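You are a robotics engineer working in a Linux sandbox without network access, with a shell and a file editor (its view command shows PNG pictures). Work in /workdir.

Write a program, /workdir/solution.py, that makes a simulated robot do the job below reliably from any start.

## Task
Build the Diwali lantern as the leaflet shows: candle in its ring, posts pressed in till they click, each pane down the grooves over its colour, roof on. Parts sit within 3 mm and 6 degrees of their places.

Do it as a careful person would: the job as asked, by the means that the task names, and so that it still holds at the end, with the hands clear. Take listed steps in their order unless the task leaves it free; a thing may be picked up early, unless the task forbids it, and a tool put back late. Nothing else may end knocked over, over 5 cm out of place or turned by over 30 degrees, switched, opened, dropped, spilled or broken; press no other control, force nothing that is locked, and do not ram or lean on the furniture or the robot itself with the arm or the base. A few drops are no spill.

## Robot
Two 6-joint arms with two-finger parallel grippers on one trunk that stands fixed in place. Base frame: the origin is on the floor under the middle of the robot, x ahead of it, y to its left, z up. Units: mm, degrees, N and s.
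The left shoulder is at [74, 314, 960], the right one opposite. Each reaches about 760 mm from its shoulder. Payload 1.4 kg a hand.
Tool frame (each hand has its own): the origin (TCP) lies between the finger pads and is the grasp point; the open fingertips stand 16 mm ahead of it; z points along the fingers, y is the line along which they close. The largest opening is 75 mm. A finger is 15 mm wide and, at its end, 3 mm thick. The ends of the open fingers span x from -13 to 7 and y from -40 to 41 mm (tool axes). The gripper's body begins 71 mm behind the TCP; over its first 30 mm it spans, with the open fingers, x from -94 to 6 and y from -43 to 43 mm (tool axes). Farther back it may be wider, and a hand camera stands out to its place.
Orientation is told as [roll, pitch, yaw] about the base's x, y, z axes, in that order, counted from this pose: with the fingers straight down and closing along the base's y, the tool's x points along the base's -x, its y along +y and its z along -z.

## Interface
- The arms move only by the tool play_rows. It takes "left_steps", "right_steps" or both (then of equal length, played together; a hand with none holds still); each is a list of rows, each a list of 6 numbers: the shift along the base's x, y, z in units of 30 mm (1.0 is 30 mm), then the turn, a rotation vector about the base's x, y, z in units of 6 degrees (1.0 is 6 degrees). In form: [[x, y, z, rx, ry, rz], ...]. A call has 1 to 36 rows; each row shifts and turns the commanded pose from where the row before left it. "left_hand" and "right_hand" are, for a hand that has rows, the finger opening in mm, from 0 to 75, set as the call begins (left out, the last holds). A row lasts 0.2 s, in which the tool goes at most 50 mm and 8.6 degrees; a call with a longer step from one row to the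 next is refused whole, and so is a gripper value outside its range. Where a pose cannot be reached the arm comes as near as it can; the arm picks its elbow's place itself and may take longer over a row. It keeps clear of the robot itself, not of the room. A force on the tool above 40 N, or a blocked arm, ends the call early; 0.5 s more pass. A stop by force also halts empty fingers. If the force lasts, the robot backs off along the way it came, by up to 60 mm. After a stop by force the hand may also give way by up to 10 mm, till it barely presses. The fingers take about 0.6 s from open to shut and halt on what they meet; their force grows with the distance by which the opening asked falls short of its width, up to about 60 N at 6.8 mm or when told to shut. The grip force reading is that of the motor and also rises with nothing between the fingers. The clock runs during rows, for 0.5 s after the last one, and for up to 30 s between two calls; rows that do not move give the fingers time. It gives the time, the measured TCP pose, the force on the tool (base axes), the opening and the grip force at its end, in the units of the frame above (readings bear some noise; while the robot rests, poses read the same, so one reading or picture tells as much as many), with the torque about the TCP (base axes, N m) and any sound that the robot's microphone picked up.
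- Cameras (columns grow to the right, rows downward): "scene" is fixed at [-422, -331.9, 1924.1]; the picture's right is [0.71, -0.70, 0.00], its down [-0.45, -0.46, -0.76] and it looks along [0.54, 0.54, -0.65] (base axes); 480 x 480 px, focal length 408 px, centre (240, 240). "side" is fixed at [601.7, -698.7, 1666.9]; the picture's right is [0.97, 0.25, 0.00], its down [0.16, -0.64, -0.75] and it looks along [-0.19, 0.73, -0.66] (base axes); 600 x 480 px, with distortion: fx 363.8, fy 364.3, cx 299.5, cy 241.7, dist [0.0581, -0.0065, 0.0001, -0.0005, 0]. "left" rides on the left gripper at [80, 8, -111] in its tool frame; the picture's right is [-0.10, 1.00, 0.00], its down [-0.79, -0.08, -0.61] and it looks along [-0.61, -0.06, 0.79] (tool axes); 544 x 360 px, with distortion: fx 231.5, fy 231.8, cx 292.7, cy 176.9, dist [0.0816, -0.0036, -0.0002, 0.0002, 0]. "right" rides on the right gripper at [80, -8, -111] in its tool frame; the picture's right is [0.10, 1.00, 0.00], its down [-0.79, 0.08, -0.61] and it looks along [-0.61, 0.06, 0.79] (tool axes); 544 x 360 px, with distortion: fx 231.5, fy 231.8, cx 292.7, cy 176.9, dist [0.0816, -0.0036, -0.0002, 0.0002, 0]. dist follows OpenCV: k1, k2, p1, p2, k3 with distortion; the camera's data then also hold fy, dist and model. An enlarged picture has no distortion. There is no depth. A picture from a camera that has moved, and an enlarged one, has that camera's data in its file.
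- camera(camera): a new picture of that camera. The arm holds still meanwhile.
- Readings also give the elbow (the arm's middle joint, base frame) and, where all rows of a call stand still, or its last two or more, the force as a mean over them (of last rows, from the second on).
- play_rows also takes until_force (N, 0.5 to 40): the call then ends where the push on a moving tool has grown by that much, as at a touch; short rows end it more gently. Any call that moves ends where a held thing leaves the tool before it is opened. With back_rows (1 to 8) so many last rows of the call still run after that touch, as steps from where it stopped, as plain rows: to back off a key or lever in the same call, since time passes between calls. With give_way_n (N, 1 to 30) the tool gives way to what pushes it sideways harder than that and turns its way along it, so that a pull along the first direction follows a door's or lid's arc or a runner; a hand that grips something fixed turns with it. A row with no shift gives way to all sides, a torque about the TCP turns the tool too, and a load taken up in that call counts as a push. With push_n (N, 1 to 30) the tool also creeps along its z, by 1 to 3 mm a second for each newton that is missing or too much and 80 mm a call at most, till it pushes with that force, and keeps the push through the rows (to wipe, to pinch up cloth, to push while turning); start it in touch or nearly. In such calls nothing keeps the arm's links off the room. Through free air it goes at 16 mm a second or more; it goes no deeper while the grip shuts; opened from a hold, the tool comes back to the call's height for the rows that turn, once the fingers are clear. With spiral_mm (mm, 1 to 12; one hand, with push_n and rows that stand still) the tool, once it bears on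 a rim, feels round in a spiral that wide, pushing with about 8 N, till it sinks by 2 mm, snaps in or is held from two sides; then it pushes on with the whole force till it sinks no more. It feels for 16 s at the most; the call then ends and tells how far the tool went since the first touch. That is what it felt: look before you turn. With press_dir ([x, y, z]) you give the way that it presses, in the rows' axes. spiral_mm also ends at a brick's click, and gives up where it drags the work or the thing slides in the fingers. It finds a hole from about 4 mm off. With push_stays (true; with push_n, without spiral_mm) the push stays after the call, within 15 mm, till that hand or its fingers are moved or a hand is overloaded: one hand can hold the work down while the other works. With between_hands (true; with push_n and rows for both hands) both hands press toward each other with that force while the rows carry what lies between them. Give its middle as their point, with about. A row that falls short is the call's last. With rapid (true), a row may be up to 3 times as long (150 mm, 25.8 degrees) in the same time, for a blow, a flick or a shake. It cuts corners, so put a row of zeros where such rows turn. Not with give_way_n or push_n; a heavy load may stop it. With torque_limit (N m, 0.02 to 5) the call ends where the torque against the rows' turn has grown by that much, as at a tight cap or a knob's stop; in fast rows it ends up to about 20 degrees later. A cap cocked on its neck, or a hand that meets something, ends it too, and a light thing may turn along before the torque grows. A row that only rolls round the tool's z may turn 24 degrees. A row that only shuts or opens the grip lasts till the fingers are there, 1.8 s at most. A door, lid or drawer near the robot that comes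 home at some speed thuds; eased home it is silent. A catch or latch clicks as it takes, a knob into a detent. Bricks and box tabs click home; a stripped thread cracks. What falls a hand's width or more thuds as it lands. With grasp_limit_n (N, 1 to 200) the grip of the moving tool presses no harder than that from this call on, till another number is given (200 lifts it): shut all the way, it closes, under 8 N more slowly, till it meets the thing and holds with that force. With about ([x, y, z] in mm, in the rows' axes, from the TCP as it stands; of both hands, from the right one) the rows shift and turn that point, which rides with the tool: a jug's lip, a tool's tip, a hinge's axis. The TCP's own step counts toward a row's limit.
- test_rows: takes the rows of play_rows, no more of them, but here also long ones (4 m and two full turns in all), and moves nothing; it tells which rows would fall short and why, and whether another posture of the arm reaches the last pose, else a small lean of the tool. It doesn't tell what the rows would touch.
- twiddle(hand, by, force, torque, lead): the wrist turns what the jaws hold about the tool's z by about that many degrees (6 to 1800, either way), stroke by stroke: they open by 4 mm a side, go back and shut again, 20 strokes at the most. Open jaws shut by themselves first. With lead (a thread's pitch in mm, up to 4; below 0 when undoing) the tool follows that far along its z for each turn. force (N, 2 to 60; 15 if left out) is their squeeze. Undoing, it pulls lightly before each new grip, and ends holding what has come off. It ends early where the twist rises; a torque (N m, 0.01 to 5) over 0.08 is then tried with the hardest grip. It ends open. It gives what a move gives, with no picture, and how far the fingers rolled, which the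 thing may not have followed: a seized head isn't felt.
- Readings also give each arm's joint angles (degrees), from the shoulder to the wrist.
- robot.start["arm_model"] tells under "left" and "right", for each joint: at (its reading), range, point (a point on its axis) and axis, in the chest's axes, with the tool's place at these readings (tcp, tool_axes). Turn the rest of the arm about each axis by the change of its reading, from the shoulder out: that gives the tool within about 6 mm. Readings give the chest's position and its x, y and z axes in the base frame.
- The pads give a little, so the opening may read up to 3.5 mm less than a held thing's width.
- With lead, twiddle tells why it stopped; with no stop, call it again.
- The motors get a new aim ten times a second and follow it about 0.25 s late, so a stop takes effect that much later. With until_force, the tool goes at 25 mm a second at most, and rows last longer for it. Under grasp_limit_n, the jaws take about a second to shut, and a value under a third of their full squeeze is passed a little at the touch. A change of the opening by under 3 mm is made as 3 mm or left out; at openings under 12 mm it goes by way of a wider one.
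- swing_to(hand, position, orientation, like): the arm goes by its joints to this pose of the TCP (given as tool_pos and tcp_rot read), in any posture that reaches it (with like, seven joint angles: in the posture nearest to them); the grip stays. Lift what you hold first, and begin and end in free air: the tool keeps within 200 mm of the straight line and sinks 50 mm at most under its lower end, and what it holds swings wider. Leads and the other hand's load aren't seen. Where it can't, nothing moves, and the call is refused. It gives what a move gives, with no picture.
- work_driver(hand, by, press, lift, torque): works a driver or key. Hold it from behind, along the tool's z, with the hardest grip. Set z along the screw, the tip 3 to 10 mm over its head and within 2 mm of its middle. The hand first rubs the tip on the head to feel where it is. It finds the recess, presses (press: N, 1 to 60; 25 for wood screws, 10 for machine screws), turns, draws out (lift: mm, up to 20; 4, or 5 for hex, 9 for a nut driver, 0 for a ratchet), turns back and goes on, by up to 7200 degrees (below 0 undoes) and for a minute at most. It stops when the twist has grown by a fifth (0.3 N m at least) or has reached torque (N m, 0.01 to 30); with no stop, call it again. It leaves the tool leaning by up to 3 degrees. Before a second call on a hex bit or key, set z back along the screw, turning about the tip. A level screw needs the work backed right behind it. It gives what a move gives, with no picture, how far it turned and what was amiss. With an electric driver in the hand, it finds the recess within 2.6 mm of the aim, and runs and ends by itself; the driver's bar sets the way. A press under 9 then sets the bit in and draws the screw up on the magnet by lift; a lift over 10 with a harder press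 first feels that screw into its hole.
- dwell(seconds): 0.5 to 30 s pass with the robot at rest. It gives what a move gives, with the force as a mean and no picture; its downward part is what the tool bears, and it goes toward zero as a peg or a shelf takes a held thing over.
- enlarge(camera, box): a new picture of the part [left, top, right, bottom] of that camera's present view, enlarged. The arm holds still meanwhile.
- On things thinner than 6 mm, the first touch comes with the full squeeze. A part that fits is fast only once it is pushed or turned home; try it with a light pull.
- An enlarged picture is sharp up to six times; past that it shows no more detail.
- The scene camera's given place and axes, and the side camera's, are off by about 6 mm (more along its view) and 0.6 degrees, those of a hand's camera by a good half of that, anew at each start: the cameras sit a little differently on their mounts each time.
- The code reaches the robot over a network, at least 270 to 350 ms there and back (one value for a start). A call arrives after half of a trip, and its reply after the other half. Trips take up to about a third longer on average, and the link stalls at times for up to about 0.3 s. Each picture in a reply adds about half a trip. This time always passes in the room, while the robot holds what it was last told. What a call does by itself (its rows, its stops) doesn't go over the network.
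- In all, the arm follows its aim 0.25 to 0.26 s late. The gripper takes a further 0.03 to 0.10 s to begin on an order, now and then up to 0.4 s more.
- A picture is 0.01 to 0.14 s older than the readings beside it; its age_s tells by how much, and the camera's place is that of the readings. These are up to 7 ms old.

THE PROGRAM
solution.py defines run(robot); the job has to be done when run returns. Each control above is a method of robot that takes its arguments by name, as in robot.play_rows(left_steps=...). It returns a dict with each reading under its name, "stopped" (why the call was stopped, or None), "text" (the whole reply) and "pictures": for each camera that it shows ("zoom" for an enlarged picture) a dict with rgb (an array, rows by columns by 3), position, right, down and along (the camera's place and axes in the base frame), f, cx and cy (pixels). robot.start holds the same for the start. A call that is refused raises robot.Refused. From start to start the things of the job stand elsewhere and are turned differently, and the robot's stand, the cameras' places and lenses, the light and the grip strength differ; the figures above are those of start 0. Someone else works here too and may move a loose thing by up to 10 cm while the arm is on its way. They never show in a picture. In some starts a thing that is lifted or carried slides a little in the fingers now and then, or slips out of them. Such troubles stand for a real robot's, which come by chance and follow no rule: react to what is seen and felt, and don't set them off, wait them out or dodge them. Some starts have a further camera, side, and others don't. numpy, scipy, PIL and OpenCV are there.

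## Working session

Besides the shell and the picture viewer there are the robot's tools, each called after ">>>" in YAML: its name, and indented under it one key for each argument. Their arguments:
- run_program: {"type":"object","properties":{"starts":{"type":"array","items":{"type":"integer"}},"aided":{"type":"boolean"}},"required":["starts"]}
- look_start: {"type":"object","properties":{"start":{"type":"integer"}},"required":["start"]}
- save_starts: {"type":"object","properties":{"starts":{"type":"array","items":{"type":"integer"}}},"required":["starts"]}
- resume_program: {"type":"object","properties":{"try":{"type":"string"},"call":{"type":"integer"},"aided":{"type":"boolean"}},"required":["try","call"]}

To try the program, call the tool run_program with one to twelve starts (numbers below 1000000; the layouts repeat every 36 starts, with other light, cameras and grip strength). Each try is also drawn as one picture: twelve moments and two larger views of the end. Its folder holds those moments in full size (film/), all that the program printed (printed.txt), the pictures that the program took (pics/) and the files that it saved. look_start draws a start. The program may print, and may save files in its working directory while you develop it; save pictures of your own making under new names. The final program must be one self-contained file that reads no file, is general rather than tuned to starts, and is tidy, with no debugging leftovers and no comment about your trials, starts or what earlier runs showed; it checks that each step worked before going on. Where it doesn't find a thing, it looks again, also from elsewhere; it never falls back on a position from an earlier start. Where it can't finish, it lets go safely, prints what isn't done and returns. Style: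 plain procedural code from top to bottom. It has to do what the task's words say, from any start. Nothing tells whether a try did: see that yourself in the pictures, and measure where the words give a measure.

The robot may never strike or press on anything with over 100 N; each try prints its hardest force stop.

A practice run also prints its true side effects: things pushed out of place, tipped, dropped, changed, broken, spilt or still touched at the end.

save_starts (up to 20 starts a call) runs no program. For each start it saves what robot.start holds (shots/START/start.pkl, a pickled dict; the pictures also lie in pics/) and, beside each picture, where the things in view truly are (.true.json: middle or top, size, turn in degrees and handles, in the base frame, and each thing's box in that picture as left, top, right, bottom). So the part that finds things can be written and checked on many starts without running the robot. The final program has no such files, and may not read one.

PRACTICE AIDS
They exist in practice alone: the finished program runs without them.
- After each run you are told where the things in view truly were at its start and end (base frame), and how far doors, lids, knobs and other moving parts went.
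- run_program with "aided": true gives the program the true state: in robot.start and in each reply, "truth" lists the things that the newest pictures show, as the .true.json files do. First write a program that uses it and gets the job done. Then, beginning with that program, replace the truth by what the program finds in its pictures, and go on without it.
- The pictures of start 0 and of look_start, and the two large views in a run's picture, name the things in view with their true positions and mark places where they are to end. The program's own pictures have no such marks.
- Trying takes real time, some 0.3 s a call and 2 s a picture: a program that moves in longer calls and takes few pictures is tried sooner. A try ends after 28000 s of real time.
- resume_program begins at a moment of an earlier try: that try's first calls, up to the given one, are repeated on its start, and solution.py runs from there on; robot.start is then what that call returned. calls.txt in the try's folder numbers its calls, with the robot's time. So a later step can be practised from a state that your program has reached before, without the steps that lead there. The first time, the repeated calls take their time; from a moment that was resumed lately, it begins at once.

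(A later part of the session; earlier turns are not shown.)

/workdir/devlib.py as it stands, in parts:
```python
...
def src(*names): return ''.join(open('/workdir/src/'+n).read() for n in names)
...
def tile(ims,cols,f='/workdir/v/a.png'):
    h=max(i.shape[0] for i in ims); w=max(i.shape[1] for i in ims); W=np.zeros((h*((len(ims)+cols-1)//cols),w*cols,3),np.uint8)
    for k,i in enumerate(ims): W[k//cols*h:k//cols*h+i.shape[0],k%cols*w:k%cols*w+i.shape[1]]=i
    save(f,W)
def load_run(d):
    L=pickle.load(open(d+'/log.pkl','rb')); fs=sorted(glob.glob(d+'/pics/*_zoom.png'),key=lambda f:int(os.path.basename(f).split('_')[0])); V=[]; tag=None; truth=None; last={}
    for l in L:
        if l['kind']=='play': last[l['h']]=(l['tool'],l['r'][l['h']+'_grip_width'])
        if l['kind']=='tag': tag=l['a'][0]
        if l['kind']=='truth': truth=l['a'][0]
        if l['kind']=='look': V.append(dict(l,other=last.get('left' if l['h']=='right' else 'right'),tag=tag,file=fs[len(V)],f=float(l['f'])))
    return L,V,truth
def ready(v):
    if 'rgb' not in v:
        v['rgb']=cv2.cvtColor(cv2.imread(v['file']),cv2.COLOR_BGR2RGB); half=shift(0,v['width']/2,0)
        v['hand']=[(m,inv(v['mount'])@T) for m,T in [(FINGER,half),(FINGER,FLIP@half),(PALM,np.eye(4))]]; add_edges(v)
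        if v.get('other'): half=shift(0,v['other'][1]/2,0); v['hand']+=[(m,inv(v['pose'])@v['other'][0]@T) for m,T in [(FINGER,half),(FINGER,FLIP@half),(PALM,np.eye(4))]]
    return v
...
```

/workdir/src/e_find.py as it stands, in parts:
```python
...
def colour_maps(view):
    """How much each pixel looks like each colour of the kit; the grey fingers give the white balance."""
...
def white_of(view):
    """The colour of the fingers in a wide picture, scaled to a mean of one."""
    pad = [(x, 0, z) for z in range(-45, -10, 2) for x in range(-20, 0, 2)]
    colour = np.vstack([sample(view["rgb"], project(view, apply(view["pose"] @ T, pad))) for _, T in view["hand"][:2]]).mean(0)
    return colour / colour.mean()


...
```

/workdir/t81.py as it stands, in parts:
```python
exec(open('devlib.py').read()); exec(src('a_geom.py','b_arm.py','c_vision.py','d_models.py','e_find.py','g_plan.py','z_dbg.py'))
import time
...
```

```bash
cd /workdir && cat src/c_vision.py src/e_find.py src/f_calib.py src/z_dbg.py; cat show.py devlib.py
```

```text
# ---------------------------------------------------------------- edge models

def make_model(solids=(), prints=(), spacing=2.0):
    """Edge samples of convex solids (corner lists) and of flat printed outlines (corners, normal)."""
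    edges, hulls = [], []
    for corners in solids:
        hull = ConvexHull(corners)
        hulls.append(np.unique(hull.equations.round(4), axis=0))
        for face, (ends, others) in enumerate(zip(hull.simplices, hull.neighbors)):
            for k, other in enumerate(others):
                n1, n2 = hull.equations[face, :3], hull.equations[other, :3]
                if other > face and n1 @ n2 < 0.9995:
                    edges.append((hull.points[ends[k - 1]], hull.points[ends[k - 2]], n1, n2, n1 @ n2 < 0.93))
    for corners, normal in prints:
        edges += [(a, b, normal, normal, True) for a, b in zip(corners, np.roll(corners, 1, 0))]
    rows = []
    for a, b, n1, n2, crisp in edges:
        length = norm(b - a)
        count = int(np.ceil(length / spacing / max(1, (length / 12) ** 0.5)))
        if length > 1.2:
            rows += [np.r_[a + (b - a) * (k + 0.5) / count, (b - a) / length, n1, n2, crisp] for k in range(count)]
    corners = np.vstack(list(solids) + [c for c, _ in prints])
    middle = (corners.min(0) + corners.max(0)) / 2
    return {"samples": np.array(rows), "hulls": hulls, "middle": middle, "reach": norm(corners - middle, axis=1).max()}


def combine(pieces):
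    """One model from (model, pose) pairs."""
    samples, hulls = [], []
    for model, T in pieces:
        s, R = model["samples"], T[:3, :3]
        samples.append(np.c_[apply(T, s[:, :3]), s[:, 3:6] @ R.T, s[:, 6:9] @ R.T, s[:, 9:12] @ R.T, s[:, 12]])
        hulls += [planes @ inv(T) for planes in model["hulls"]]
    samples = np.vstack(samples)
    middle = samples[:, :3].mean(0)
    return {"samples": samples, "hulls": hulls, "middle": middle, "reach": norm(samples[:, :3] - middle, axis=1).max() + 3}


def hidden(model, T, eye, points):
    """Which points the model, at pose T, hides from the eye."""
    back = inv(T)
    eye, points = apply(back, eye), apply(back, points)
    rays = eye - points
    rays /= norm(rays, axis=1)[:, None]
    covered = np.zeros(len(points), bool)
    near = np.flatnonzero(norm(np.cross(model["middle"] - points, rays), axis=1) < model["reach"])
    for planes in model["hulls"]:
        height = points[near] @ planes[:, :3].T + planes[:, 3] + 0.03
        rate = rays[near] @ planes[:, :3].T + 1e-9
        enter = np.where(rate < 0, -height / rate, 0).max(1)
        leave = np.where(rate > 0, -height / rate, 1e9).min(1)
        covered[near] |= leave > np.maximum(enter, 0) + 0.1
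    return covered


def project(view, points):
    c = (points - view["pose"][:3, 3]) @ view["pose"][:3, :3]
    return c[..., :2] / np.maximum(c[..., 2:], 1) * view["f"] + view["centre"]


def in_picture(view, uv, margin=3):
    return ((uv > margin) & (uv < np.array(view["rgb"].shape[1::-1]) - 1 - margin)).all(-1)


def visible(view, model, T, others):
    """The model's edge samples that this view can show: points and directions in the model's frame."""
    s = model["samples"]
    eye = view["pose"][:3, 3]
    rays = apply(inv(T), eye) - s[:, :3]
    rays /= norm(rays, axis=1)[:, None]
    f1, f2 = (rays * s[:, 6:9]).sum(1), (rays * s[:, 9:12]).sum(1)
    drawn = np.where(s[:, 12] > 0, np.maximum(f1, f2) > 0.08, f1 * f2 < 0)
    s = s[drawn & in_picture(view, project(view, apply(T, s[:, :3])))]
    for blocker, pose in [(model, T)] + list(others) + [(m, view["pose"] @ P) for m, P in view["hand"]]:
        s = s[~hidden(blocker, pose, eye, apply(T, s[:, :3]))]
    return s[:, :3], s[:, 3:6]


def outline(view, T, points, directions):
    """Pixels and pixel normals of edge samples."""
    uv = project(view, apply(T, points))
    along = project(view, apply(T, points + 0.1 * directions)) - uv
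    along /= norm(along, axis=1)[:, None] + 1e-9
    return uv, np.c_[-along[:, 1], along[:, 0]]


def sample(image, uv):
    flat = uv.reshape(len(uv), -1, 2).astype(np.float32)
    values = cv2.remap(image, flat, None, cv2.INTER_LINEAR, borderMode=cv2.BORDER_CONSTANT)
    return values.reshape(uv.shape[:-1] + image.shape[2:])


def add_edges(view):
    """Stores the picture's colour gradients and its edge directions (doubled angle, 0 to 1 long)."""
    sharp, blurred = [cv2.GaussianBlur(view["rgb"].astype(np.float32), (0, 0), sigma) for sigma in (0.9, 5)]
    opponent = np.float32([[0.33, 0.8, 0.4], [0.33, -0.8, 0.4], [0.33, 0, -0.8]])
    gx, gy = [cv2.Sobel(sharp, -1, dx, 1 - dx) / 8 / (blurred + 20) @ opponent for dx in (1, 0)]
    xx, yy, xy = (gx * gx).sum(2), (gy * gy).sum(2), (gx * gy).sum(2)
    power = xx + yy
    view["floor"] = max(3 * np.sqrt(np.percentile(power, 25)), 0.008)
    view["tensor"] = np.dstack([xx, xy, yy])
    scale = cv2.dilate(power, np.ones((5, 5))) + view["floor"] ** 2 * 2
    view["field"] = np.dstack([xx - yy, 2 * xy]) / scale[..., None]


def search(views, seen, T, frame, spans, step):
    """The pose on a grid round T (spans along and about the frame's axes) that meets the most edges."""
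    points = np.vstack([p for p, _ in seen])
    local = apply(inv(frame) @ T, points)
    levers = [np.sqrt((np.delete(local, k, 1) ** 2).sum(1).mean()) for k in range(3)]
    steps = np.r_[step, step, step, np.degrees(step / np.array(levers))]
    axes = [np.linspace(-s, s, 2 * int(np.ceil(s / d)) + 1) for s, d in zip(spans, steps)]
    grid = np.array(list(itertools.product(*axes)))
    poses = frame @ pose_of(grid) @ inv(frame) @ T
    score, count = np.zeros(len(grid)), 0
    for view, (points, directions) in zip(views, seen):
        if len(points) < 8:
            continue
        chosen = np.random.default_rng(0).permutation(len(points))[:250]
        points, normals = points[chosen], outline(view, T, points[chosen], directions[chosen])[1]
        doubled = np.c_[normals[:, 0] ** 2 - normals[:, 1] ** 2, 2 * normals[:, 0] * normals[:, 1]]
        pixels = view["f"] / norm(apply(T, points.mean(0)) - view["pose"][:3, 3])
        field = cv2.GaussianBlur(view["field"], (0, 0), max(0.5, 0.4 * step * pixels))
        relative = (inv(view["pose"]) @ poses)[:, :3].astype(np.float32)
        points = np.c_[points, np.ones(len(points))].T.astype(np.float32)
        for k in range(0, len(grid), 4000):
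            c = relative[k:k + 4000] @ points
            uv = np.moveaxis(c[:, :2] / np.maximum(c[:, 2:], 1), 1, 2) * view["f"] + np.float32(view["centre"])
            score[k:k + 4000] += np.einsum("gnk,nk->g", sample(field, uv), doubled)
        count += points.shape[1]
    score *= 1 - 0.1 * ((grid / (np.array(spans) + 1e-9)) ** 2).mean(1)
    return poses[score.argmax()]


def nearest_edges(view, uv, normals, radius):
    """For each sample, how far along its normal the likeliest edge lies, and how clear it is."""
    offsets = np.arange(-np.ceil(radius) - 1, np.ceil(radius) + 1.1, 0.5)
    spots = uv[:, None] + offsets[:, None] * normals[:, None]
    along = np.c_[normals[:, 1], -normals[:, 0]][:, None]
    tensor = sum(sample(view["tensor"], spots + k * along) for k in (-1.2, 0, 1.2)) / 3
    nx, ny = normals[:, :1], normals[:, 1:]
    across = tensor[..., 0] * nx * nx + 2 * tensor[..., 1] * nx * ny + tensor[..., 2] * ny * ny
    slope = np.sqrt(np.maximum(across, 0))
    aligned = across > 0.75 * (tensor[..., 0] + tensor[..., 2])
    peak = (slope[:, 1:-1] >= slope[:, :-2]) & (slope[:, 1:-1] > slope[:, 2:]) & aligned[:, 1:-1]
    clear = peak * np.clip(slope[:, 1:-1] / view["floor"] - 0.7, 0, None)
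    clear /= clear + 1.5
    best = (clear * np.exp(-(offsets[1:-1] / radius) ** 2)).argmax(1)
    rows = np.arange(len(uv))
    a, b, c = slope[rows, best], slope[rows, best + 1], slope[rows, best + 2]
    return offsets[best + 1] + 0.25 * np.clip((c - a) / (2 * b - a - c + 1e-9), -1, 1), clear[rows, best]


def fit(views, model, T, trust, spans=None, step=1.0, frame=None, others=()):
    """Fits the model to the views from pose T; trust and spans refer to the frame's six axes.

    Returns the pose, the share of its edges that the pictures show, and the pose's covariance."""
    frame = T if frame is None else frame
    seen = [visible(view, model, T, others) for view in views]
    if sum(len(p) for p, _ in seen) < 16:
        return T, 0.0, np.diag(np.square(trust))
    start = T
    if spans is not None:
        T = search(views, seen, T, frame, spans, step)
    stiffness = np.diag(1 / np.square(trust))
    for stage, radius in enumerate((1.5 * step, step, 0.7 * step, 0.5, 0.4, 0.4)):
        if stage in (0, 3):
            seen = [visible(view, model, T, others) for view in views]
        here = T @ inv(start) @ frame
        slopes, gaps, weights, scales = [], [], [], []
        for view, (points, directions) in zip(views, seen):
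            if len(points) < 4:
                continue
            uv, normals = outline(view, T, points, directions)
            pixels = view["f"] / norm(apply(T, points.mean(0)) - view["pose"][:3, 3])
            gap, clear = nearest_edges(view, uv, normals, max(radius * pixels, 1.5))
            nudged = here @ pose_of(0.01 * np.eye(6)) @ inv(here) @ T
            slopes.append(np.array([((project(view, apply(N, points)) - uv) * normals).sum(1) / 0.01 for N in nudged]).T)
            gaps.append(gap)
            weights.append(clear)
            scales.append(np.full(len(gap), max(0.45 * radius * pixels, 0.6)))
        if not gaps:
            return start, 0.0, inv(stiffness)
        J, gap, weight, scale = map(np.concatenate, (slopes, gaps, weights, scales))
        drift = difference(np.eye(4), inv(frame) @ here)
        x = np.zeros(6)
        for _ in range(6):
            w = 0.25 * weight / (1 + ((gap - J @ x) / scale) ** 2) ** 2 / scale ** 2
            information = J.T @ (J * w[:, None]) + stiffness
            x = np.linalg.solve(information, J.T @ (w * gap) - stiffness @ drift)
        T = here @ pose_of(x) @ inv(here) @ T
    share = ((abs(gap - J @ x) < 1.6 * scale) & (weight > 0.2)).mean()
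    return T, share, inv(information)


# ---------------------------------------------------------------- finding things by colour

HUES = {"pink": (322, 20), "green": (148, 32), "yellow": (48, 13)}


def ramp(value, low, high):
    return np.clip((value - low) / (high - low), 0, 1)


def colour_maps(view):
    """How much each pixel looks like each colour of the kit; the grey fingers give the white balance."""
    if "maps" in view:
        return view["maps"]
    hsv = cv2.cvtColor(cv2.GaussianBlur(view["rgb"] / view["white"], (0, 0), 0.8).astype(np.float32), cv2.COLOR_RGB2HSV)
    hue, strength, value = hsv[..., 0], hsv[..., 1], hsv[..., 2] / np.percentile(hsv[..., 2], 85)

    def like(middle, width, weakest):
        return ramp(abs(wrap(hue - middle)), width + 5, width - 3) * ramp(strength, weakest - 0.08, weakest + 0.04) * ramp(value, 0.1, 0.2)

    maps = {name: like(*HUES[name], 0.5 if name == "yellow" else 0.35) for name in HUES}
    maps["vivid"] = np.max(list(maps.values()), 0)
    maps["dark"] = ramp(value, 0.72, 0.55) * ramp(strength, 0.45, 0.3)
    maps["red"], maps["gold"], maps["flame"] = like(358, 12, 0.35), like(36, 18, 0.62), like(36, 11, 0.42) * ramp(value, 0.6, 0.8)
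    maps["pale"] = ramp(value, 0.55, 0.75) * ramp(strength, 0.3, 0.18)
    maps["brass"], maps["glow"] = np.maximum(maps["gold"], maps["flame"]), cv2.dilate(maps["flame"], np.ones((7, 7)))
    maps["open"] = np.ones(hue.shape, np.float32)
    for model, T in view["hand"]:
        corners = apply(view["pose"] @ T, model["samples"][:, :3])
        corners = corners[apply(inv(view["pose"]), corners)[:, 2] > 15]
        if len(corners):
            cv2.fillConvexPoly(maps["open"], cv2.convexHull(project(view, corners).astype(np.int32)), 0)
    view["maps"] = {name: (image * maps["open"]).astype(np.float32) for name, image in maps.items()}
    return view["maps"]


def match(views, pattern, poses):
    """How well a thing at each of these poses accounts for the colours in the views, from 0 to 1.

    The pattern lists (colour, wanted or not, points in the thing's frame)."""
    roots, weights = np.zeros(len(poses)), np.zeros(len(poses))
    middles = poses[:, :3] @ np.r_[pattern[0][2].mean(0), 1]
    for view in views:
        maps = colour_maps(view)
        score, weight = np.ones(len(poses)), in_picture(view, project(view, middles)).astype(float)
        for colour, wanted, points in pattern:
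            live = np.flatnonzero((score > 0.05) & (weight > 0))
            for some in np.array_split(live, len(live) // 20000 + 1) if len(live) else ():
                uv = project(view, points @ poses[some, :3, :3].transpose(0, 2, 1) + poses[some, None, :3, 3])
                free = sample(maps["open"], uv).mean(1)
                share = sample(maps[colour], uv).mean(1) / (free + 1e-6)
                score[some] *= share if wanted else 1 - 0.7 * share
                weight[some] = np.minimum(weight[some], ramp(free, 0.55, 0.9))
        roots, weights = roots + weight * np.sqrt(score), weights + weight
    return (roots / np.maximum(weights, 1)) ** 2


def scan(views, pattern, z, yaws=(0,), step=4.0, apart=30, most=8):
    """The likeliest places for a thing at height z, as (score, pose), the best first."""
    x, y = np.meshgrid(np.arange(170, 720, step), np.arange(-640, 640, step), indexing="ij")
    spots = np.c_[x.ravel(), y.ravel(), np.full(x.size, z)]
    poses = pose_of(np.c_[spots, 0 * spots])
    scores = np.array([match(views, pattern, poses @ turn("z", yaw)) for yaw in yaws])
    best, found = cv2.GaussianBlur(scores.max(0).reshape(x.shape), (0, 0), 0.7).ravel(), []
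    while len(found) < most and best.max() > 0.1:
        k = best.argmax()
        found.append((best[k], standing(*spots[k], yaws[scores[:, k].argmax()])))
        best[norm(spots - spots[k], axis=1) < apart] = 0
    return found


def settle(views, pattern, T, spread):
    """The best match for the pattern round pose T, along and about its axes, as (score, pose)."""
    for k, steps in enumerate(np.random.default_rng(0).normal(size=(12, 500, 6)) * spread):
        steps *= 0.82 ** k
        T = T @ pose_of(steps[np.argsort(match(views, pattern, T @ pose_of(steps)))[-12:]].mean(0))
    return match(views, pattern, T[None])[0], T


def column(heights, y=0):
    return np.array([(0, y, z) for z in heights], float)


RACK = np.array([(x, y, 0) for x in (-70, 0, 70) for y in (-30, 30)], float)
ROW = np.array([(x, 0, 0) for x in range(-125, 126, 50)], float)
PANE_FACE = mirrored([(0, 21, z) for z in (75, 88, 101)])
MARKS = ((0, 40.3, 57.95), (0, 63.3, 73.9), (1, -20.3, 20.3))
BASE_LOOKS = [("vivid", True, np.vstack(around([(49, -13, 0), (49, 13, 0), (68, -13, 0), (68, 13, 0)]))),
              ("dark", True, np.vstack([ring(r, 0, 6, 30) for r in (31, 54, 80)] + [ring(32, 0, 6)]))]
POST_LOOKS = [("gold", True, column(range(6, 95, 12))), ("brass", True, ring(4, 111, 5)),
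              ("brass", False, ring(19, 112, 10)), ("gold", False, ring(18, 0, 10))]
ROOF_LOOKS = [("red", True, np.vstack([ring(76, 16, 6, 30), ring(64, 17, 6), ring(40, 32, 6)])), ("red", False, ring(88, 6, 6)),
              ("glow", True, ring(5, 68, 3))]
CANDLE_LOOKS = [("glow", True, column((48, 54))), ("pale", True, ring(16, 42, 12)), ("pale", True, ring(16, 15, 8)), ("brass", False, ring(24, 50, 12))]


def pane_looks(colour):
    return [(colour, True, PANE_FACE), (colour, False, PANE_FACE * (1, 1.7, 1)), (colour, False, mirrored([(0, 15, 119)]))]


def lying_looks(part, gap):
    """The pattern of a post or pane that lies along x, tried this far inside and outside its rim."""
    colour, length, width = ("brass", 116, 20) if part["kind"] == "post" else (part["colour"], 107, 56)
    inside = mirrored([(x * (length / 2 - gap), width / 2 - gap, 0) for x in (0.1, 0.3, 0.5, 0.7, 0.85, 1)])
    beside = np.array([(x * length, width / 2 + gap, 0) for x in np.linspace(-0.45, 0.45, 8)])
    beyond = mirrored([(x * (length / 2 + gap), y * width, 0) for x in (-1, 1) for y in (0.1, 0.35)])
    return [(colour, True, inside), (colour, True, -inside), (colour, False, beside), (colour, False, -beside), (colour, False, beyond)]


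def lay_pattern(places, pattern):
    """The pose that lays a pattern of points best on these scored places; None if too few of them meet one."""
    scores, spots = np.array([s for s, _ in places]), np.array([T[:3, 3] for _, T in places])

    def support(T):
        return (scores * np.exp(-(norm(apply(T, pattern)[:, None] - spots, axis=2) / 11) ** 2)).max(1)

    guesses = [standing(*spot, yaw) @ shift(*-point) for spot in spots for point in pattern for yaw in range(-90, 90, 3)]
    if not guesses:
        return None
    T = max(guesses, key=lambda T: support(T).sum())
    x = least_squares(lambda x: 1 - support(T @ standing(x[0], x[1], 0, x[2])), np.zeros(3)).x
    T = T @ standing(x[0], x[1], 0, x[2])
    dbg("pattern", T, support(T))  #DBG
    return T if (support(T) > 0.09).sum() >= 5 else None


def colour_at(views, points):
    """The kit's colour that these points show most in the views."""
    return max(HUES, key=lambda colour: sum(sample(colour_maps(view)[colour], project(view, points)).sum() for view in views))


def marks_on(views, B):
    return [colour_at(views, apply(B @ turn("z", 60 * k), mirrored([(x, 8, 0) for x in (46, 52, 68)]))) for k in range(6)]


def white_of(view):
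    """The colour of the fingers in a wide picture, scaled to a mean of one."""
    pad = [(x, 0, z) for z in range(-45, -10, 2) for x in range(-20, 0, 2)]
    colour = np.vstack([sample(view["rgb"], project(view, apply(view["pose"] @ T, pad))) for _, T in view["hand"][:2]]).mean(0)
    return colour / colour.mean()


def ray_frame(view, point):
    """A frame at the point whose z runs toward the camera."""
    z = view["pose"][:3, 3] - point
    z /= norm(z)
    y = np.cross(z, view["pose"][:3, 0])
    y /= norm(y)
    T = shift(*point)
    T[:3, :3] = np.c_[np.cross(y, z), y, z]
    return T


def register(view, B):
    """Turns the view so that the base, if it shows there, is seen where it is known to be."""
    T, share, _ = fit([view], BASE, B, [15, 15, 8, 1, 1, 1], [22, 22, 0, 0, 0, 0], 2.0, ray_frame(view, B[:3, 3]))
    eye = view["pose"][:3, 3]
    dbg("register", view.get("id"), share, norm(np.cross(T[:3, 3] - eye, B[:3, 3] - eye)) / norm(B[:3, 3] - eye))  #DBG
    if share > 0.45:
        view["pose"][:3, :3] = Rotation.align_vectors([B[:3, 3] - eye], [T[:3, 3] - eye])[0].as_matrix() @ view["pose"][:3, :3]


def overlay_base(view, T):
    """Lays the base's colour marks over those in the picture, from a rough pose."""
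    x, y = np.meshgrid(np.arange(26, 76, 3.0), np.arange(-36, 37, 3.0))
    side = np.c_[x.ravel(), y.ravel(), np.zeros(x.size)][(abs(y) < 0.577 * x).ravel()]
    frame, maps = ray_frame(view, T[:3, 3]), colour_maps(view)
    pixels = view["f"] / norm(T[:3, 3] - view["pose"][:3, 3])
    points, guess = apply(inv(frame) @ T, np.vstack(around(side))), np.zeros(6)
    for blur in (5.0, 2.5):
        image = cv2.GaussianBlur(maps["vivid"], (0, 0), blur * pixels * 0.9)
        band = [ndtr((side[:, k] - a) / blur) - ndtr((side[:, k] - b) / blur) for k, a, b in MARKS]
        wanted = np.tile((band[0] + band[1]) * band[2], 6)
        usable = sample(cv2.erode(maps["open"], np.ones((7, 7)), borderValue=0), project(view, apply(frame @ pose_of(guess), points)))

        def misfit(g):
            return np.r_[(sample(image, project(view, apply(frame @ pose_of(g - 100), points))) - wanted) * usable,
                         (g - 100) / [30, 30, 60, 8, 8, 10] * 0.4]

        guess = least_squares(misfit, guess + 100, diff_step=0.005, loss="cauchy", f_scale=0.2, max_nfev=15).x - 100
    return frame @ pose_of(guess) @ inv(frame) @ T


def find_base(view, heights):
    """The base in one picture, with no idea where it is; None if it is not there."""
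    places = [p for z in heights for p in scan([view], BASE_LOOKS, z, range(0, 60, 10), 5.0, most=1)]
    for _, T in sorted(places, key=lambda p: -p[0])[:3]:
        T, share, _ = fit([view], BASE, overlay_base(view, T), [15, 15, 15, 4, 4, 4], None, 1.5)
        if share > 0.45 and lean_of(T) < 12:
            return T
    return None


# ---------------------------------------------------------------- calibration

def fit_mount(view, hand):
    """Corrects the camera's place on the hand from a picture of the open fingers."""
    arm = ARMS[hand]
    corners = FINGER_CORNERS + (0, arm["width"] / 2, 0)
    fingers, T = make_model([corners, corners * (1, -1, 1)], spacing=1.0), view["pose"] @ inv(arm["mount"])
    bare = [dict(view, hand=[])]
    T = fit(bare, fingers, T, [4, 4, 4, 0.3, 0.3, 0.3], [10, 10, 9, 0, 0, 0], 0.7, ray_frame(view, T[:3, 3]))[0]
    T, share, _ = fit(bare, fingers, T, [4, 4, 4, 0.3, 0.3, 0.3], None, 0.5)
    if share > 0.5:
        arm["mount"] = inv(T) @ view["pose"]
    return share > 0.5


def calibrate(sightings):
    """Finds the joints' offsets from sightings (hand, joint angles, base in the camera, covariance) of the base.

    Returns the base's pose, or None if the sightings disagree."""
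    def seen(hand, q, M):
        return forward(hand, q) @ ARMS[hand]["mount"] @ M

    poses = [seen(hand, q + ARMS[hand]["offset"], M) for hand, q, M, _ in sightings]
    guess = standing(*np.median([T[:3, 3] for T in poses], 0), yaw_of(poses[0]))
    terms = []
    for (hand, q, M, spread), T in zip(sightings, poses):
        M = M @ turn("z", 60 * round((yaw_of(guess) - yaw_of(T)) / 60))
        J = np.array([difference(seen(hand, q, M), seen(hand, q + d, M)) for d in 0.15 * np.eye(6)])
        axes = np.kron(np.eye(2), T[:3, :3])
        terms.append((hand, q, M, inv(np.linalg.cholesky(J.T @ J + axes @ spread @ axes.T + np.diag([0.3] * 3 + [0.01] * 3)))))

    def misfit(x):
        offsets, B = dict(zip(HANDS, x[:12].reshape(2, 6))), guess @ standing(*x[12:])
        return np.concatenate([W @ difference(B, seen(hand, q + offsets[hand], M)) for hand, q, M, W in terms] + [x[:12] / 2.0])

    result = least_squares(misfit, np.zeros(16), loss="soft_l1", f_scale=2)
    dbg("calib", result.x, result.fun)  #DBG
    if result.fun.std() > 1.4:
        return None
    for hand, offset in zip(HANDS, result.x[:12].reshape(2, 6)):
        ARMS[hand]["offset"] = offset
    return guess @ standing(*result.x[12:])




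LOG = []
def dbg(kind, *a):
    if kind == 'play':
        h, r = a; LOG.append(dict(kind=kind, h=h, cmd=ARMS[h]['command'].copy(), tool=tool(h), r={k: v for k, v in r.items() if k not in ('pictures','truth')}))
    elif kind == 'look':
        h, v = a; v['id'] = sum(l['kind'] == 'look' for l in LOG)
        LOG.append(dict(kind=kind, h=h, width=ARMS[h]['width'], mount=ARMS[h]['mount'].copy(), **{k: np.copy(v[k]) for k in ('pose', 'f', 'q', 'centre', 'id')}))
    else:
        LOG.append(dict(kind=kind, a=a))


def dump():
    import pickle
    pickle.dump(LOG, open('log.pkl', 'wb'))
import sys,pickle,numpy as np,glob
np.set_printoptions(precision=1,suppress=True,linewidth=200)
exec(open('/workdir/src/a_geom.py').read())
d=sorted(glob.glob('/workdir/runs/'+sys.argv[1]+'*'))[0]; kinds=sys.argv[2].split(',') if len(sys.argv)>2 else None
L=pickle.load(open(d+'/log.pkl','rb')); n=0
def f(a):
    if isinstance(a,np.ndarray) and a.shape==(4,4): return 'P(%.1f %.1f %.1f y%.1f l%.1f)'%(*a[:3,3],yaw_of(a),lean_of(a))
    if isinstance(a,np.ndarray): return str(a.round(2)) if a.size<20 else '[%d rms %.2f]'%(a.size,np.sqrt((a**2).mean()))
    if isinstance(a,float): return '%.2f'%a
    return str(a)[:200]
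lo,hi=(int(sys.argv[3]),int(sys.argv[4])) if len(sys.argv)>4 else (0,10**9)
for l in L:
    k=l['kind']
    if k in('play','look'): n+=1
    if not lo<=n<=hi: continue
    if k=='play':
        r=l['r']; h=l['h']
        if (kinds and 'play' in kinds) or r['stopped'] or 'heard' in r['text'] or 'out of reach' in r['text']:
            print(n,'play',h,'t%.0f'%r['time_s'],l['tool'][:3,3],'F',np.array(r[h+'_ft_force']),'w',r[h+'_grip_width'],r['stopped'],[x for x in r['text'].splitlines() if x.startswith('heard') or 'out of reach' in x])
    elif k=='look':
        if kinds and 'look' in kinds: print(n,'look',l['h'],l['id'])
    elif k not in('truth','tag') and (not kinds or k in kinds or 'all' in kinds): print(n,k,*[f(a) for a in l['a']])
import sys,json,pickle,glob,os
def src(*names): return ''.join(open('/workdir/src/'+n).read() for n in names)
def view_from(f):
    f=f.replace('.png',''); j=json.load(open(f+'.json')); rgb=cv2.cvtColor(cv2.imread(f+'.png'),cv2.COLOR_BGR2RGB)
    if 'dist' in j:
        K=np.array([[j['f'],0,j['cx']],[0,j['fy'],j['cy']],[0,0,1]]); K2=K.copy(); K2[1,1]=K[0,0]; rgb=cv2.undistort(rgb,K,np.array(j['dist']),None,K2)
    T=np.eye(4); u,_,v=np.linalg.svd(np.array([j['right'],j['down'],j['along']]).T); T[:3,:3]=u@v; T[:3,3]=j['position']
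    V=dict(rgb=rgb,pose=T,f=j['f'],centre=np.array([j['cx'],j['cy']]),hand=[]); add_edges(V); return V
def draw(view,items,s=2,others=()):
    im=cv2.resize(view['rgb'],None,fx=s,fy=s,interpolation=cv2.INTER_CUBIC)
    for m,T,*col in items:
        p,d=visible(view,m,T,others)
        if not len(p): continue
        uv,n=outline(view,T,p,d); g,c=nearest_edges(view,uv,n,1.5)
        for q,nn,gg,cc in zip(uv,n,g,c):
            t=np.array([nn[1],-nn[0]])*1.5/s; a,b=[tuple((((q+k*t)+.5)*s*16-8).astype(int).tolist()) for k in(-1,1)]
            cv2.line(im,a,b,col[0] if col else ((0,255,255) if abs(gg)<1 and cc>.2 else (0,0,255)),1,cv2.LINE_AA,4)
    return im
def save(f,im): cv2.imwrite(f,cv2.cvtColor(np.clip(im,0,255).astype(np.uint8),cv2.COLOR_RGB2BGR))
def tile(ims,cols,f='/workdir/v/a.png'):
    h=max(i.shape[0] for i in ims); w=max(i.shape[1] for i in ims); W=np.zeros((h*((len(ims)+cols-1)//cols),w*cols,3),np.uint8)
    for k,i in enumerate(ims): W[k//cols*h:k//cols*h+i.shape[0],k%cols*w:k%cols*w+i.shape[1]]=i
    save(f,W)
def load_run(d):
    L=pickle.load(open(d+'/log.pkl','rb')); fs=sorted(glob.glob(d+'/pics/*_zoom.png'),key=lambda f:int(os.path.basename(f).split('_')[0])); V=[]; tag=None; truth=None; last={}
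    for l in L:
        if l['kind']=='play': last[l['h']]=(l['tool'],l['r'][l['h']+'_grip_width'])
        if l['kind']=='tag': tag=l['a'][0]
        if l['kind']=='truth': truth=l['a'][0]
        if l['kind']=='look': V.append(dict(l,other=last.get('left' if l['h']=='right' else 'right'),tag=tag,file=fs[len(V)],f=float(l['f'])))
    return L,V,truth
def ready(v):
    if 'rgb' not in v:
        v['rgb']=cv2.cvtColor(cv2.imread(v['file']),cv2.COLOR_BGR2RGB); half=shift(0,v['width']/2,0)
        v['hand']=[(m,inv(v['mount'])@T) for m,T in [(FINGER,half),(FINGER,FLIP@half),(PALM,np.eye(4))]]; add_edges(v)
        if v.get('other'): half=shift(0,v['other'][1]/2,0); v['hand']+=[(m,inv(v['pose'])@v['other'][0]@T) for m,T in [(FINGER,half),(FINGER,FLIP@half),(PALM,np.eye(4))]]
    return v
def pairs(kind,runs,every=1):
    out=[]
    for r in runs:
      for d in sorted(glob.glob('runs/'+r+'*')):
        L,V,truth=load_run(d); M=[l['a'] for l in L if l['kind']=='measure']
        todo=[(a,b) for a,b in zip(M[::2],M[1::2]) if a[0]==kind and min(a[5],b[5])>.5 and b[4]>.4][::every]
        for a,b in todo:
            out.append(dict(run=d,ids=(a[1],b[1]),views=[dict(ready(dict(V[m[1]])),pose=inv(m[3])@V[m[1]]['pose']) for m in (a,b)],T=inv(a[3])@a[2],T0=inv(a[3])@a[2]))
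            for v in out[-1]['views']: del v['field']
    return out
def things(t,n): return sorted([x for x in t if n in x['name']],key=lambda t:t['centre'])
def paramfit(fn,p,items,rounds=4,prior=2.0,trust=(15,15,15,4,4,4),radius=0.7):
    """items: dicts with views (list), T"""
    from scipy.spatial import cKDTree
    p=dict(p); names=list(p)
    for r in range(rounds):
        M=fn(**p); D=[]
        for n in names:
            S=fn(**dict(p,**{n:p[n]+1e-3}))['samples']; key=lambda s:np.c_[s[:,:3],abs(s[:,3:6])]
            dd,i=cKDTree(key(S)).query(key(M['samples'])); D.append(np.where(dd[:,None]<.06,(S[i,:3]-M['samples'][:,:3])/1e-3,0))
        tree=cKDTree(M['samples'][:,:6]); H=np.eye(len(names))/prior**2; g=np.zeros(len(names)); sh=[]
        for it in items:
            tr=np.array(it.get('trust',trust),float)
            it['T'],s,_=fit(it['views'],M,it['T'],tr,others=it.get('others',())); T=it['T']; sh.append(s); it['share']=s; A=0;b=0
            for v in it['views']:
                pts,dirs=visible(v,M,T,it.get('others',()))
                if len(pts)<5: continue
                idx=tree.query(np.c_[pts,dirs])[1]; uv,n=outline(v,T,pts,dirs); px=v['f']/norm(apply(T,pts.mean(0))-v['pose'][:3,3])
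                gap,c=nearest_edges(v,uv,n,max(radius*px,1.5)); sc=max(.5*radius*px,.6); w=.25*c/(1+(gap/sc)**2)**2/sc**2
                J=[((project(v,apply(T@N,pts))-uv)*n).sum(1)/.01 for N in pose_of(.01*np.eye(6))]+[((project(v,apply(T,pts+.01*d[idx]))-uv)*n).sum(1)/.01 for d in D]
                J=np.array(J).T; A=A+J.T@(J*w[:,None]); b=b+J.T@(w*gap)
            if np.ndim(A)==0: continue
            K=A[6:,:6]@inv(A[:6,:6]+np.diag(1/tr**2)); H+=A[6:,6:]-K@A[:6,6:]; g+=b[6:]-K@b[:6]
        dx=np.linalg.solve(H,g)*1.3
        for n,d in zip(names,dx): p[n]+=d
        print(' '.join('%s=%.2f'%(n,p[n]) for n in names),'share %.2f'%np.mean(sh))
    print('sd',np.sqrt(np.diag(inv(H))).round(2)); return p
```

```bash
cd /workdir && ls runs | tail -8; cat runs/035_start3/printed.txt | tail -30; python show.py 035_start3 retry,standing,plan,failed 340 900 | head -70; ls runs/035_start3
```

```text
031_start44
031_start46
031_start47
031_start49
032_start14
033_start22
034_start32
035_start3
post let fall at [329. 203. 983.]
Trying again: let fall
RECOVERED post
post let fall at [407. 288. 984.]
Trying again: let fall
RECOVERED post
post let fall at [426. 254. 981.]
Trying again: let fall
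FAILED post the post was not found again
352 play left t653 [269.2  49.7 849.1] F [ 1.4  0.6 16.9] w 19.4 None ['heard: snap']
357 plan post 14.72 left 20 300
359 standing post 138 P(425.1 255.2 769.0 y31.3 l0.0) P(431.7 258.5 768.9 y31.5 l0.8) 0.79
366 play left t678 [425.7 254.  980.5] F [ 1.7 -0.1  0.5] w 75.0 None ['heard: thud']
366 retry let fall
393 standing post 155 P(461.0 -43.0 770.4 y30.0 l0.0) P(468.6 -45.0 771.5 y27.5 l0.4) 0.16
396 standing post 156 P(299.0 20.0 770.4 y30.0 l0.0) P(308.1 14.9 772.1 y31.9 l0.4) 0.22
398 standing post 157 P(362.0 35.0 770.4 y30.0 l0.0) P(385.1 30.8 770.4 y35.0 l0.2) 0.35
424 standing post 178 P(329.0 -43.0 770.4 y30.0 l0.0) P(331.1 -54.9 771.7 y29.3 l0.3) 0.19
426 standing post 179 P(269.0 74.0 770.4 y30.0 l0.0) P(269.1 57.0 770.4 y32.6 l0.5) 0.32
428 standing post 180 P(317.0 35.0 770.4 y30.0 l0.0) P(311.3 20.5 770.7 y28.7 l0.3) 0.26
461 standing post 206 P(320.0 -58.0 770.4 y30.0 l0.0) P(313.2 -44.4 771.1 y29.3 l0.6) 0.13
463 standing post 207 P(332.0 -232.0 770.4 y30.0 l0.0) P(325.2 -229.8 769.8 y29.7 l0.3) 0.13
465 standing post 208 P(293.0 -4.0 770.4 y30.0 l0.0) P(316.4 -6.7 771.9 y32.1 l0.3) 0.23
497 standing post 232 P(335.0 179.0 770.4 y30.0 l0.0) P(328.8 162.7 771.0 y30.8 l0.4) 0.17
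499 standing post 233 P(368.0 98.0 770.4 y30.0 l0.0) P(384.8 103.5 771.9 y24.4 l0.4) 0.26
501 standing post 234 P(452.0 254.0 770.4 y30.0 l0.0) P(457.3 263.6 771.4 y30.1 l0.7) 0.22
501 failed
calls.txt
film
film.png
log.pkl
pics
printed.txt
solution.py
```

```bash
cd /workdir && cat > t82.py <<'E'
import sys
exec(open('devlib.py').read())
exec(src('a_geom.py','b_arm.py','c_vision.py','d_models.py','e_find.py','g_plan.py','z_dbg.py'))
L,V,t=load_run(sys.argv[1])
ids=[int(x) for x in sys.argv[2:]]
ims=[]
for i in ids:
    im=cv2.cvtColor(cv2.imread(V[i]['file']),cv2.COLOR_BGR2RGB); cv2.putText(im,str(i),(5,20),0,.7,(255,255,0),2); ims.append(im)
tile(ims,3)
E
python t82.py runs/035_start3 138 139 140 141 142 143 144 145 234
```

```text
(no output)
```

View /workdir/v/a.png

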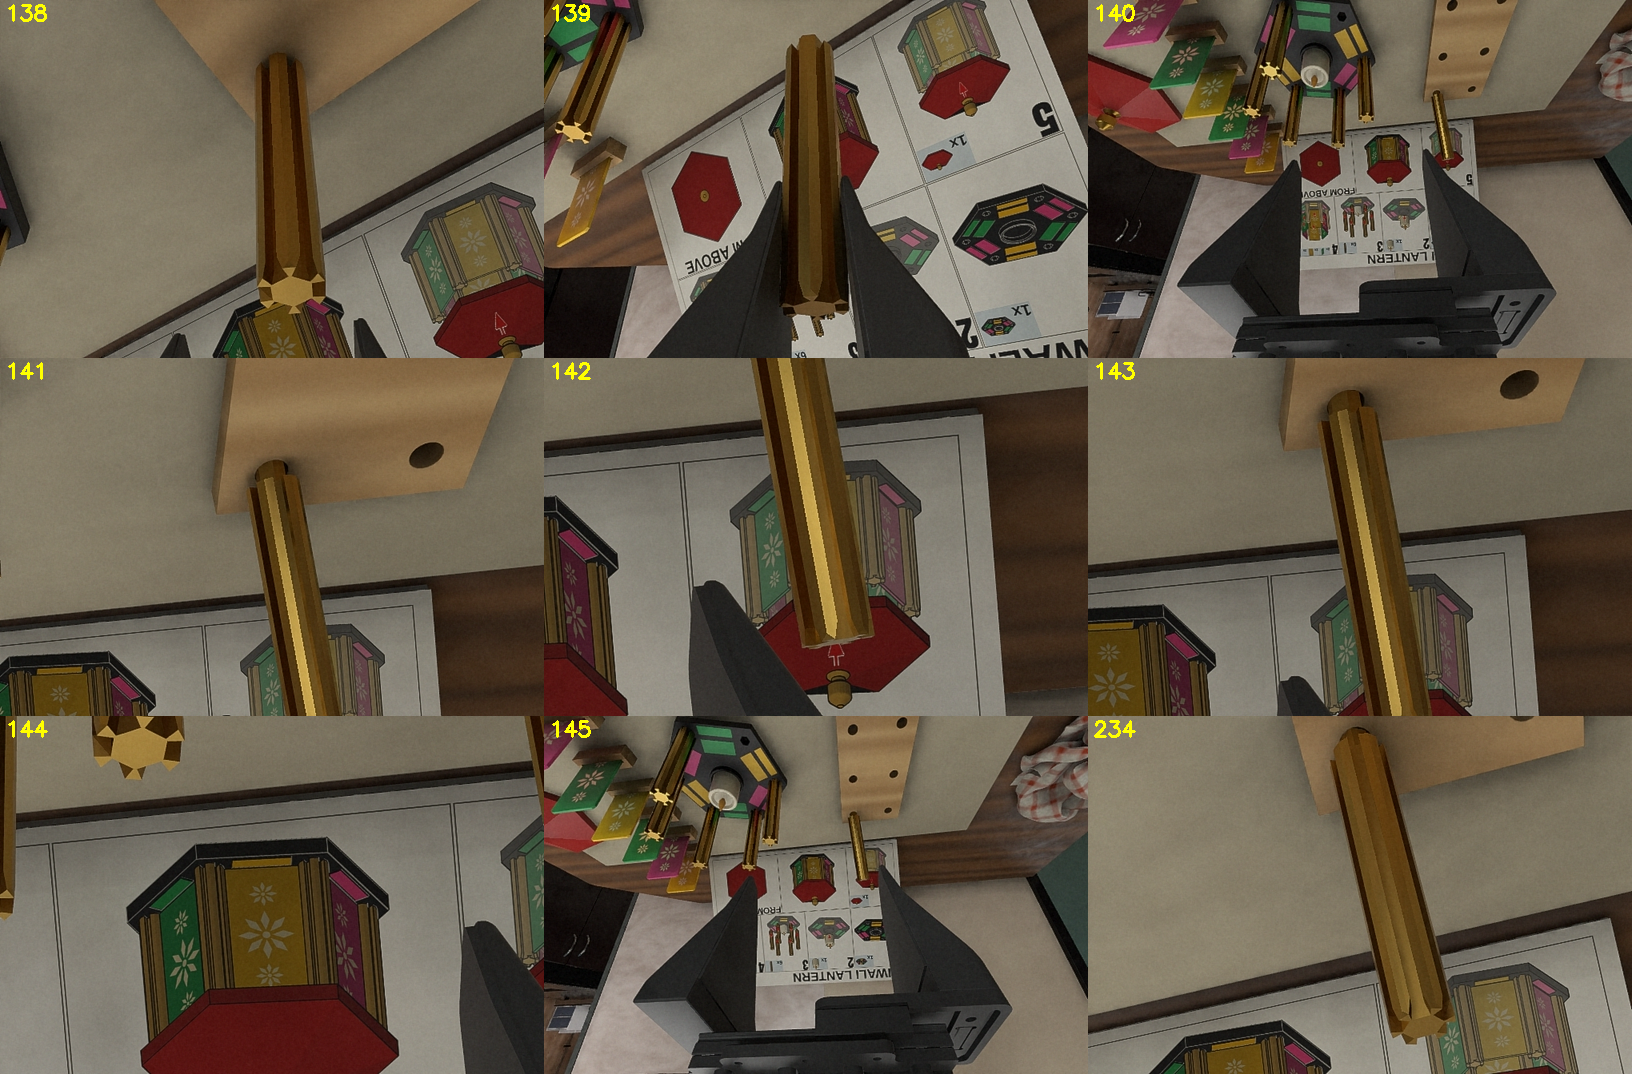

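```bash
cd /workdir && cat t81.py | head -40; python show.py 035_start3 look,retry,locate 366 392 | cut -c1-200; cat > t83.py <<'E'
import sys
exec(open('devlib.py').read())
exec(src('a_geom.py','b_arm.py','c_vision.py','d_models.py','e_find.py','g_plan.py','z_dbg.py'))
L,V,t=load_run(sys.argv[1])
wide=[i for i,v in enumerate(V) if v['f']<260]
print(wide)
w=white_of(ready(V[wide[0]])); print(w)
ims=[]
for i in [int(x) for x in sys.argv[2:]]:
    v=ready(V[i]); v['white']=w; m=colour_maps(v)
    ims+= [v['rgb'], np.dstack([m['gold'],m['brass'],m['brass']*0])*255]
tile(ims,2)
E
python t83.py runs/035_start3 140 145 150
```

```text
exec(open('devlib.py').read()); exec(src('a_geom.py','b_arm.py','c_vision.py','d_models.py','e_find.py','g_plan.py','z_dbg.py'))
import time
np.set_printoptions(precision=0,suppress=True,linewidth=220)
TR={'032_start14':[('brass',433,91,771),('brass',365,56,777),('yellow',423,-224,777),('pink',369,-60,768)],'033_start22':[('brass',506,346,763),('brass',584,88,763),('yellow',539,-31,763)],
'034_start32':[('brass',381,89,771),('brass',554,-62,763),('pink',333,-54,773),('pink',430,-26,763),('yellow',393,-141,773)]}
def oblong(colour,length,width,gap):
    inside = mirrored([(x * (length/2-gap), width / 2 - gap, 0) for x in (0.1, 0.3, 0.5, 0.7,0.85,1)])
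    beside = np.array([(x * length, width / 2 + gap, 0) for x in np.linspace(-0.45, 0.45, 8)])
    beyond = mirrored([(x * (length / 2 + gap), width*y, 0) for x in (-1, 1) for y in (.1,.35)])
    return [(colour, True, inside), (colour, True, -inside), (colour, False, beside), (colour, False, -beside), (colour, False, beyond)]
def fit_fallen(view,name,colour,T,others):
    size=(116,20) if name=='post' else (107,56); model=KINDS[name]['model']
    if name=='post':
        e=apply(inv(T),view['pose'][:3,3]); T=T@turn('x',np.degrees(np.arctan2(-e[1],e[2])))
    sc,T=settle([view],oblong(colour,*size,5),T,[8,8,2 if name=='post' else 8,15*(name=='pane'),6,8])
    sc,T=settle([view],oblong(colour,*size,2),T,[3,3,0 if name=='post' else 6,8*(name=='pane'),4,3])
    fits=[]
    for end,roll in itertools.product((0,180),(0,20,40)) if name=='post' else ((0,0),):
        P=T@turn('z',end)@turn('y',90)@shift(0,0,-54)@turn('z',roll)
        for sp,step in (([7,2,10,0,8,1.5],1.8),([2,1,4,8,4,0],1.0)):
            P,s,_=fit([view],model,P,[4,4,10,10,6,4],sp,step,ray_frame(view,T[:3,3]) if 0 else P@shift(0,0,54)@turn('z',-roll)@turn('y',-90),others)
        fits.append((s,P,end))
    fits=[max([f for f in fits if f[2]==e],key=lambda f:f[0])[:2] for e in {f[2] for f in fits}]
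    return sc,sorted(fits,key=lambda f:-f[0])
ims=[]
for r in TR:
    L,V,_=load_run('runs/'+r); arms,parts=pickle.load(open('runs/030_%s/state.pkl'%r[4:],'rb')); B=parts[0]['pose']; board=B[2,3]-14
    off=B[:3,3]-{'14':(391,5,767),'22':(440,13,767),'32':(338,-3,767)}[r[-2:]]
    for w,z in zip(V[::2],V[1::2]):
        ready(w); ready(z); w['white']=z['white']=arms[w['h']]['white']
        c,*t=min(TR[r],key=lambda t:norm(project(z,np.array(t[1:],float))-(272,179))); t=np.array(t)+off; name='post' if c=='brass' else 'pane'
        pat=lying_looks(c,116,21) if c=='brass' else lying_looks(c,107,56)
        known=[(KINDS[p['kind']]['model'],p['pose']) for p in parts if p['pose'] is not None and p['kind']!='base']
        mask=lambda v:dict(v,hand=v['hand']+[(m,inv(v['pose'])@T) for m,T in known])
        C=scan([mask(w)],pat,board+14,range(0,180,12),6.0,30,6); k=np.argmin([norm(T[:2,3]-t[:2]) for _,T in C]) if C else None
        if k is None or norm(C[k][1][:2,3]-t[:2])>30: print(r,z['id'],c,'not found'); ims.append(z['rgb']); continue
        t0=time.time(); sc,F=fit_fallen(z,name,c,C[k][1],known); P=F[0][1]
        print(r,z['id'],c,'rank %d %.2f | settle %.2f'%(k,C[k][0],sc),'shares',['%.2f'%s for s,_ in F],'err',apply(P,(0,0,51 if name=='post' else 53.5))-t,'axis',(P[:3,2]*100),'%.1fs'%(time.time()-t0))
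        ims.append(draw(z,[(KINDS[name]['model'],P)],1))
tile([cv2.resize(i,(390,258),interpolation=cv2.INTER_AREA) for i in ims],5)
366 play left t678 [425.7 254.  980.5] F [ 1.7 -0.1  0.5] w 75.0 None ['heard: thud']
366 retry let fall
375 look left 140
376 look left 141
376 locate post 141 P(435.7 257.9 766.5 y62.8 l84.0) P(435.6 257.1 773.2 y97.5 l85.0) [0.4 0.4 0.4 0.4 0.3 0.3]
377 look left 142
378 look left 143
378 locate post 143 P(443.3 261.4 758.6 y47.4 l78.0) P(544.2 287.6 789.5 y80.5 l104.8) [0.4 0.3 0.3 0.4 0.4 0.3]
379 look left 144
381 look left 145
382 look left 146
382 locate post 146 P(432.0 259.2 770.1 y-91.9 l91.3) P(432.5 260.3 777.2 y127.7 l93.0) [0.3 0.3 0.4 0.4 0.3 0.4]
383 look left 147
384 look left 148
385 look left 149
385 locate post 149 P(542.0 172.5 775.0 y-113.3 l95.0) P(647.7 184.5 757.2 y-131.4 l74.7) [0.2 0.2 0.2 0.3 0.2 0.1]
387 look left 150
388 look left 151
388 locate post 151 P(502.1 297.5 749.1 y53.5 l70.2) P(590.5 343.5 779.7 y97.5 l101.0) [0.3 0.3 0.3 0.3 0.4 0.3]
389 look left 152
389 locate post 152 P(432.0 260.6 767.4 y91.1 l85.6) P(531.6 306.6 782.5 y-43.3 l96.2) [0.3 0.3 0.3 0.3 0.3 0.3]
390 look left 153
391 look left 154
391 locate post 154 P(425.1 256.2 775.7 y143.8 l94.8) P(525.4 303.3 782.5 y110.2 l90.8) [0.4 0.3 0.3 0.4 0.3 0.3]
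[1, 8, 14, 15, 16, 17, 18, 19, 20, 21, 22, 23, 24, 25, 26, 27, 28, 29, 30, 31, 32, 33, 34, 35, 36, 37, 52, 54, 59, 108, 113, 118, 140, 145, 150, 158, 163, 168, 173, 181, 186, 191, 196, 201, 209, 212, 217, 218, 223, 227]
[1.07917241 1.00689655 0.91393103]
```

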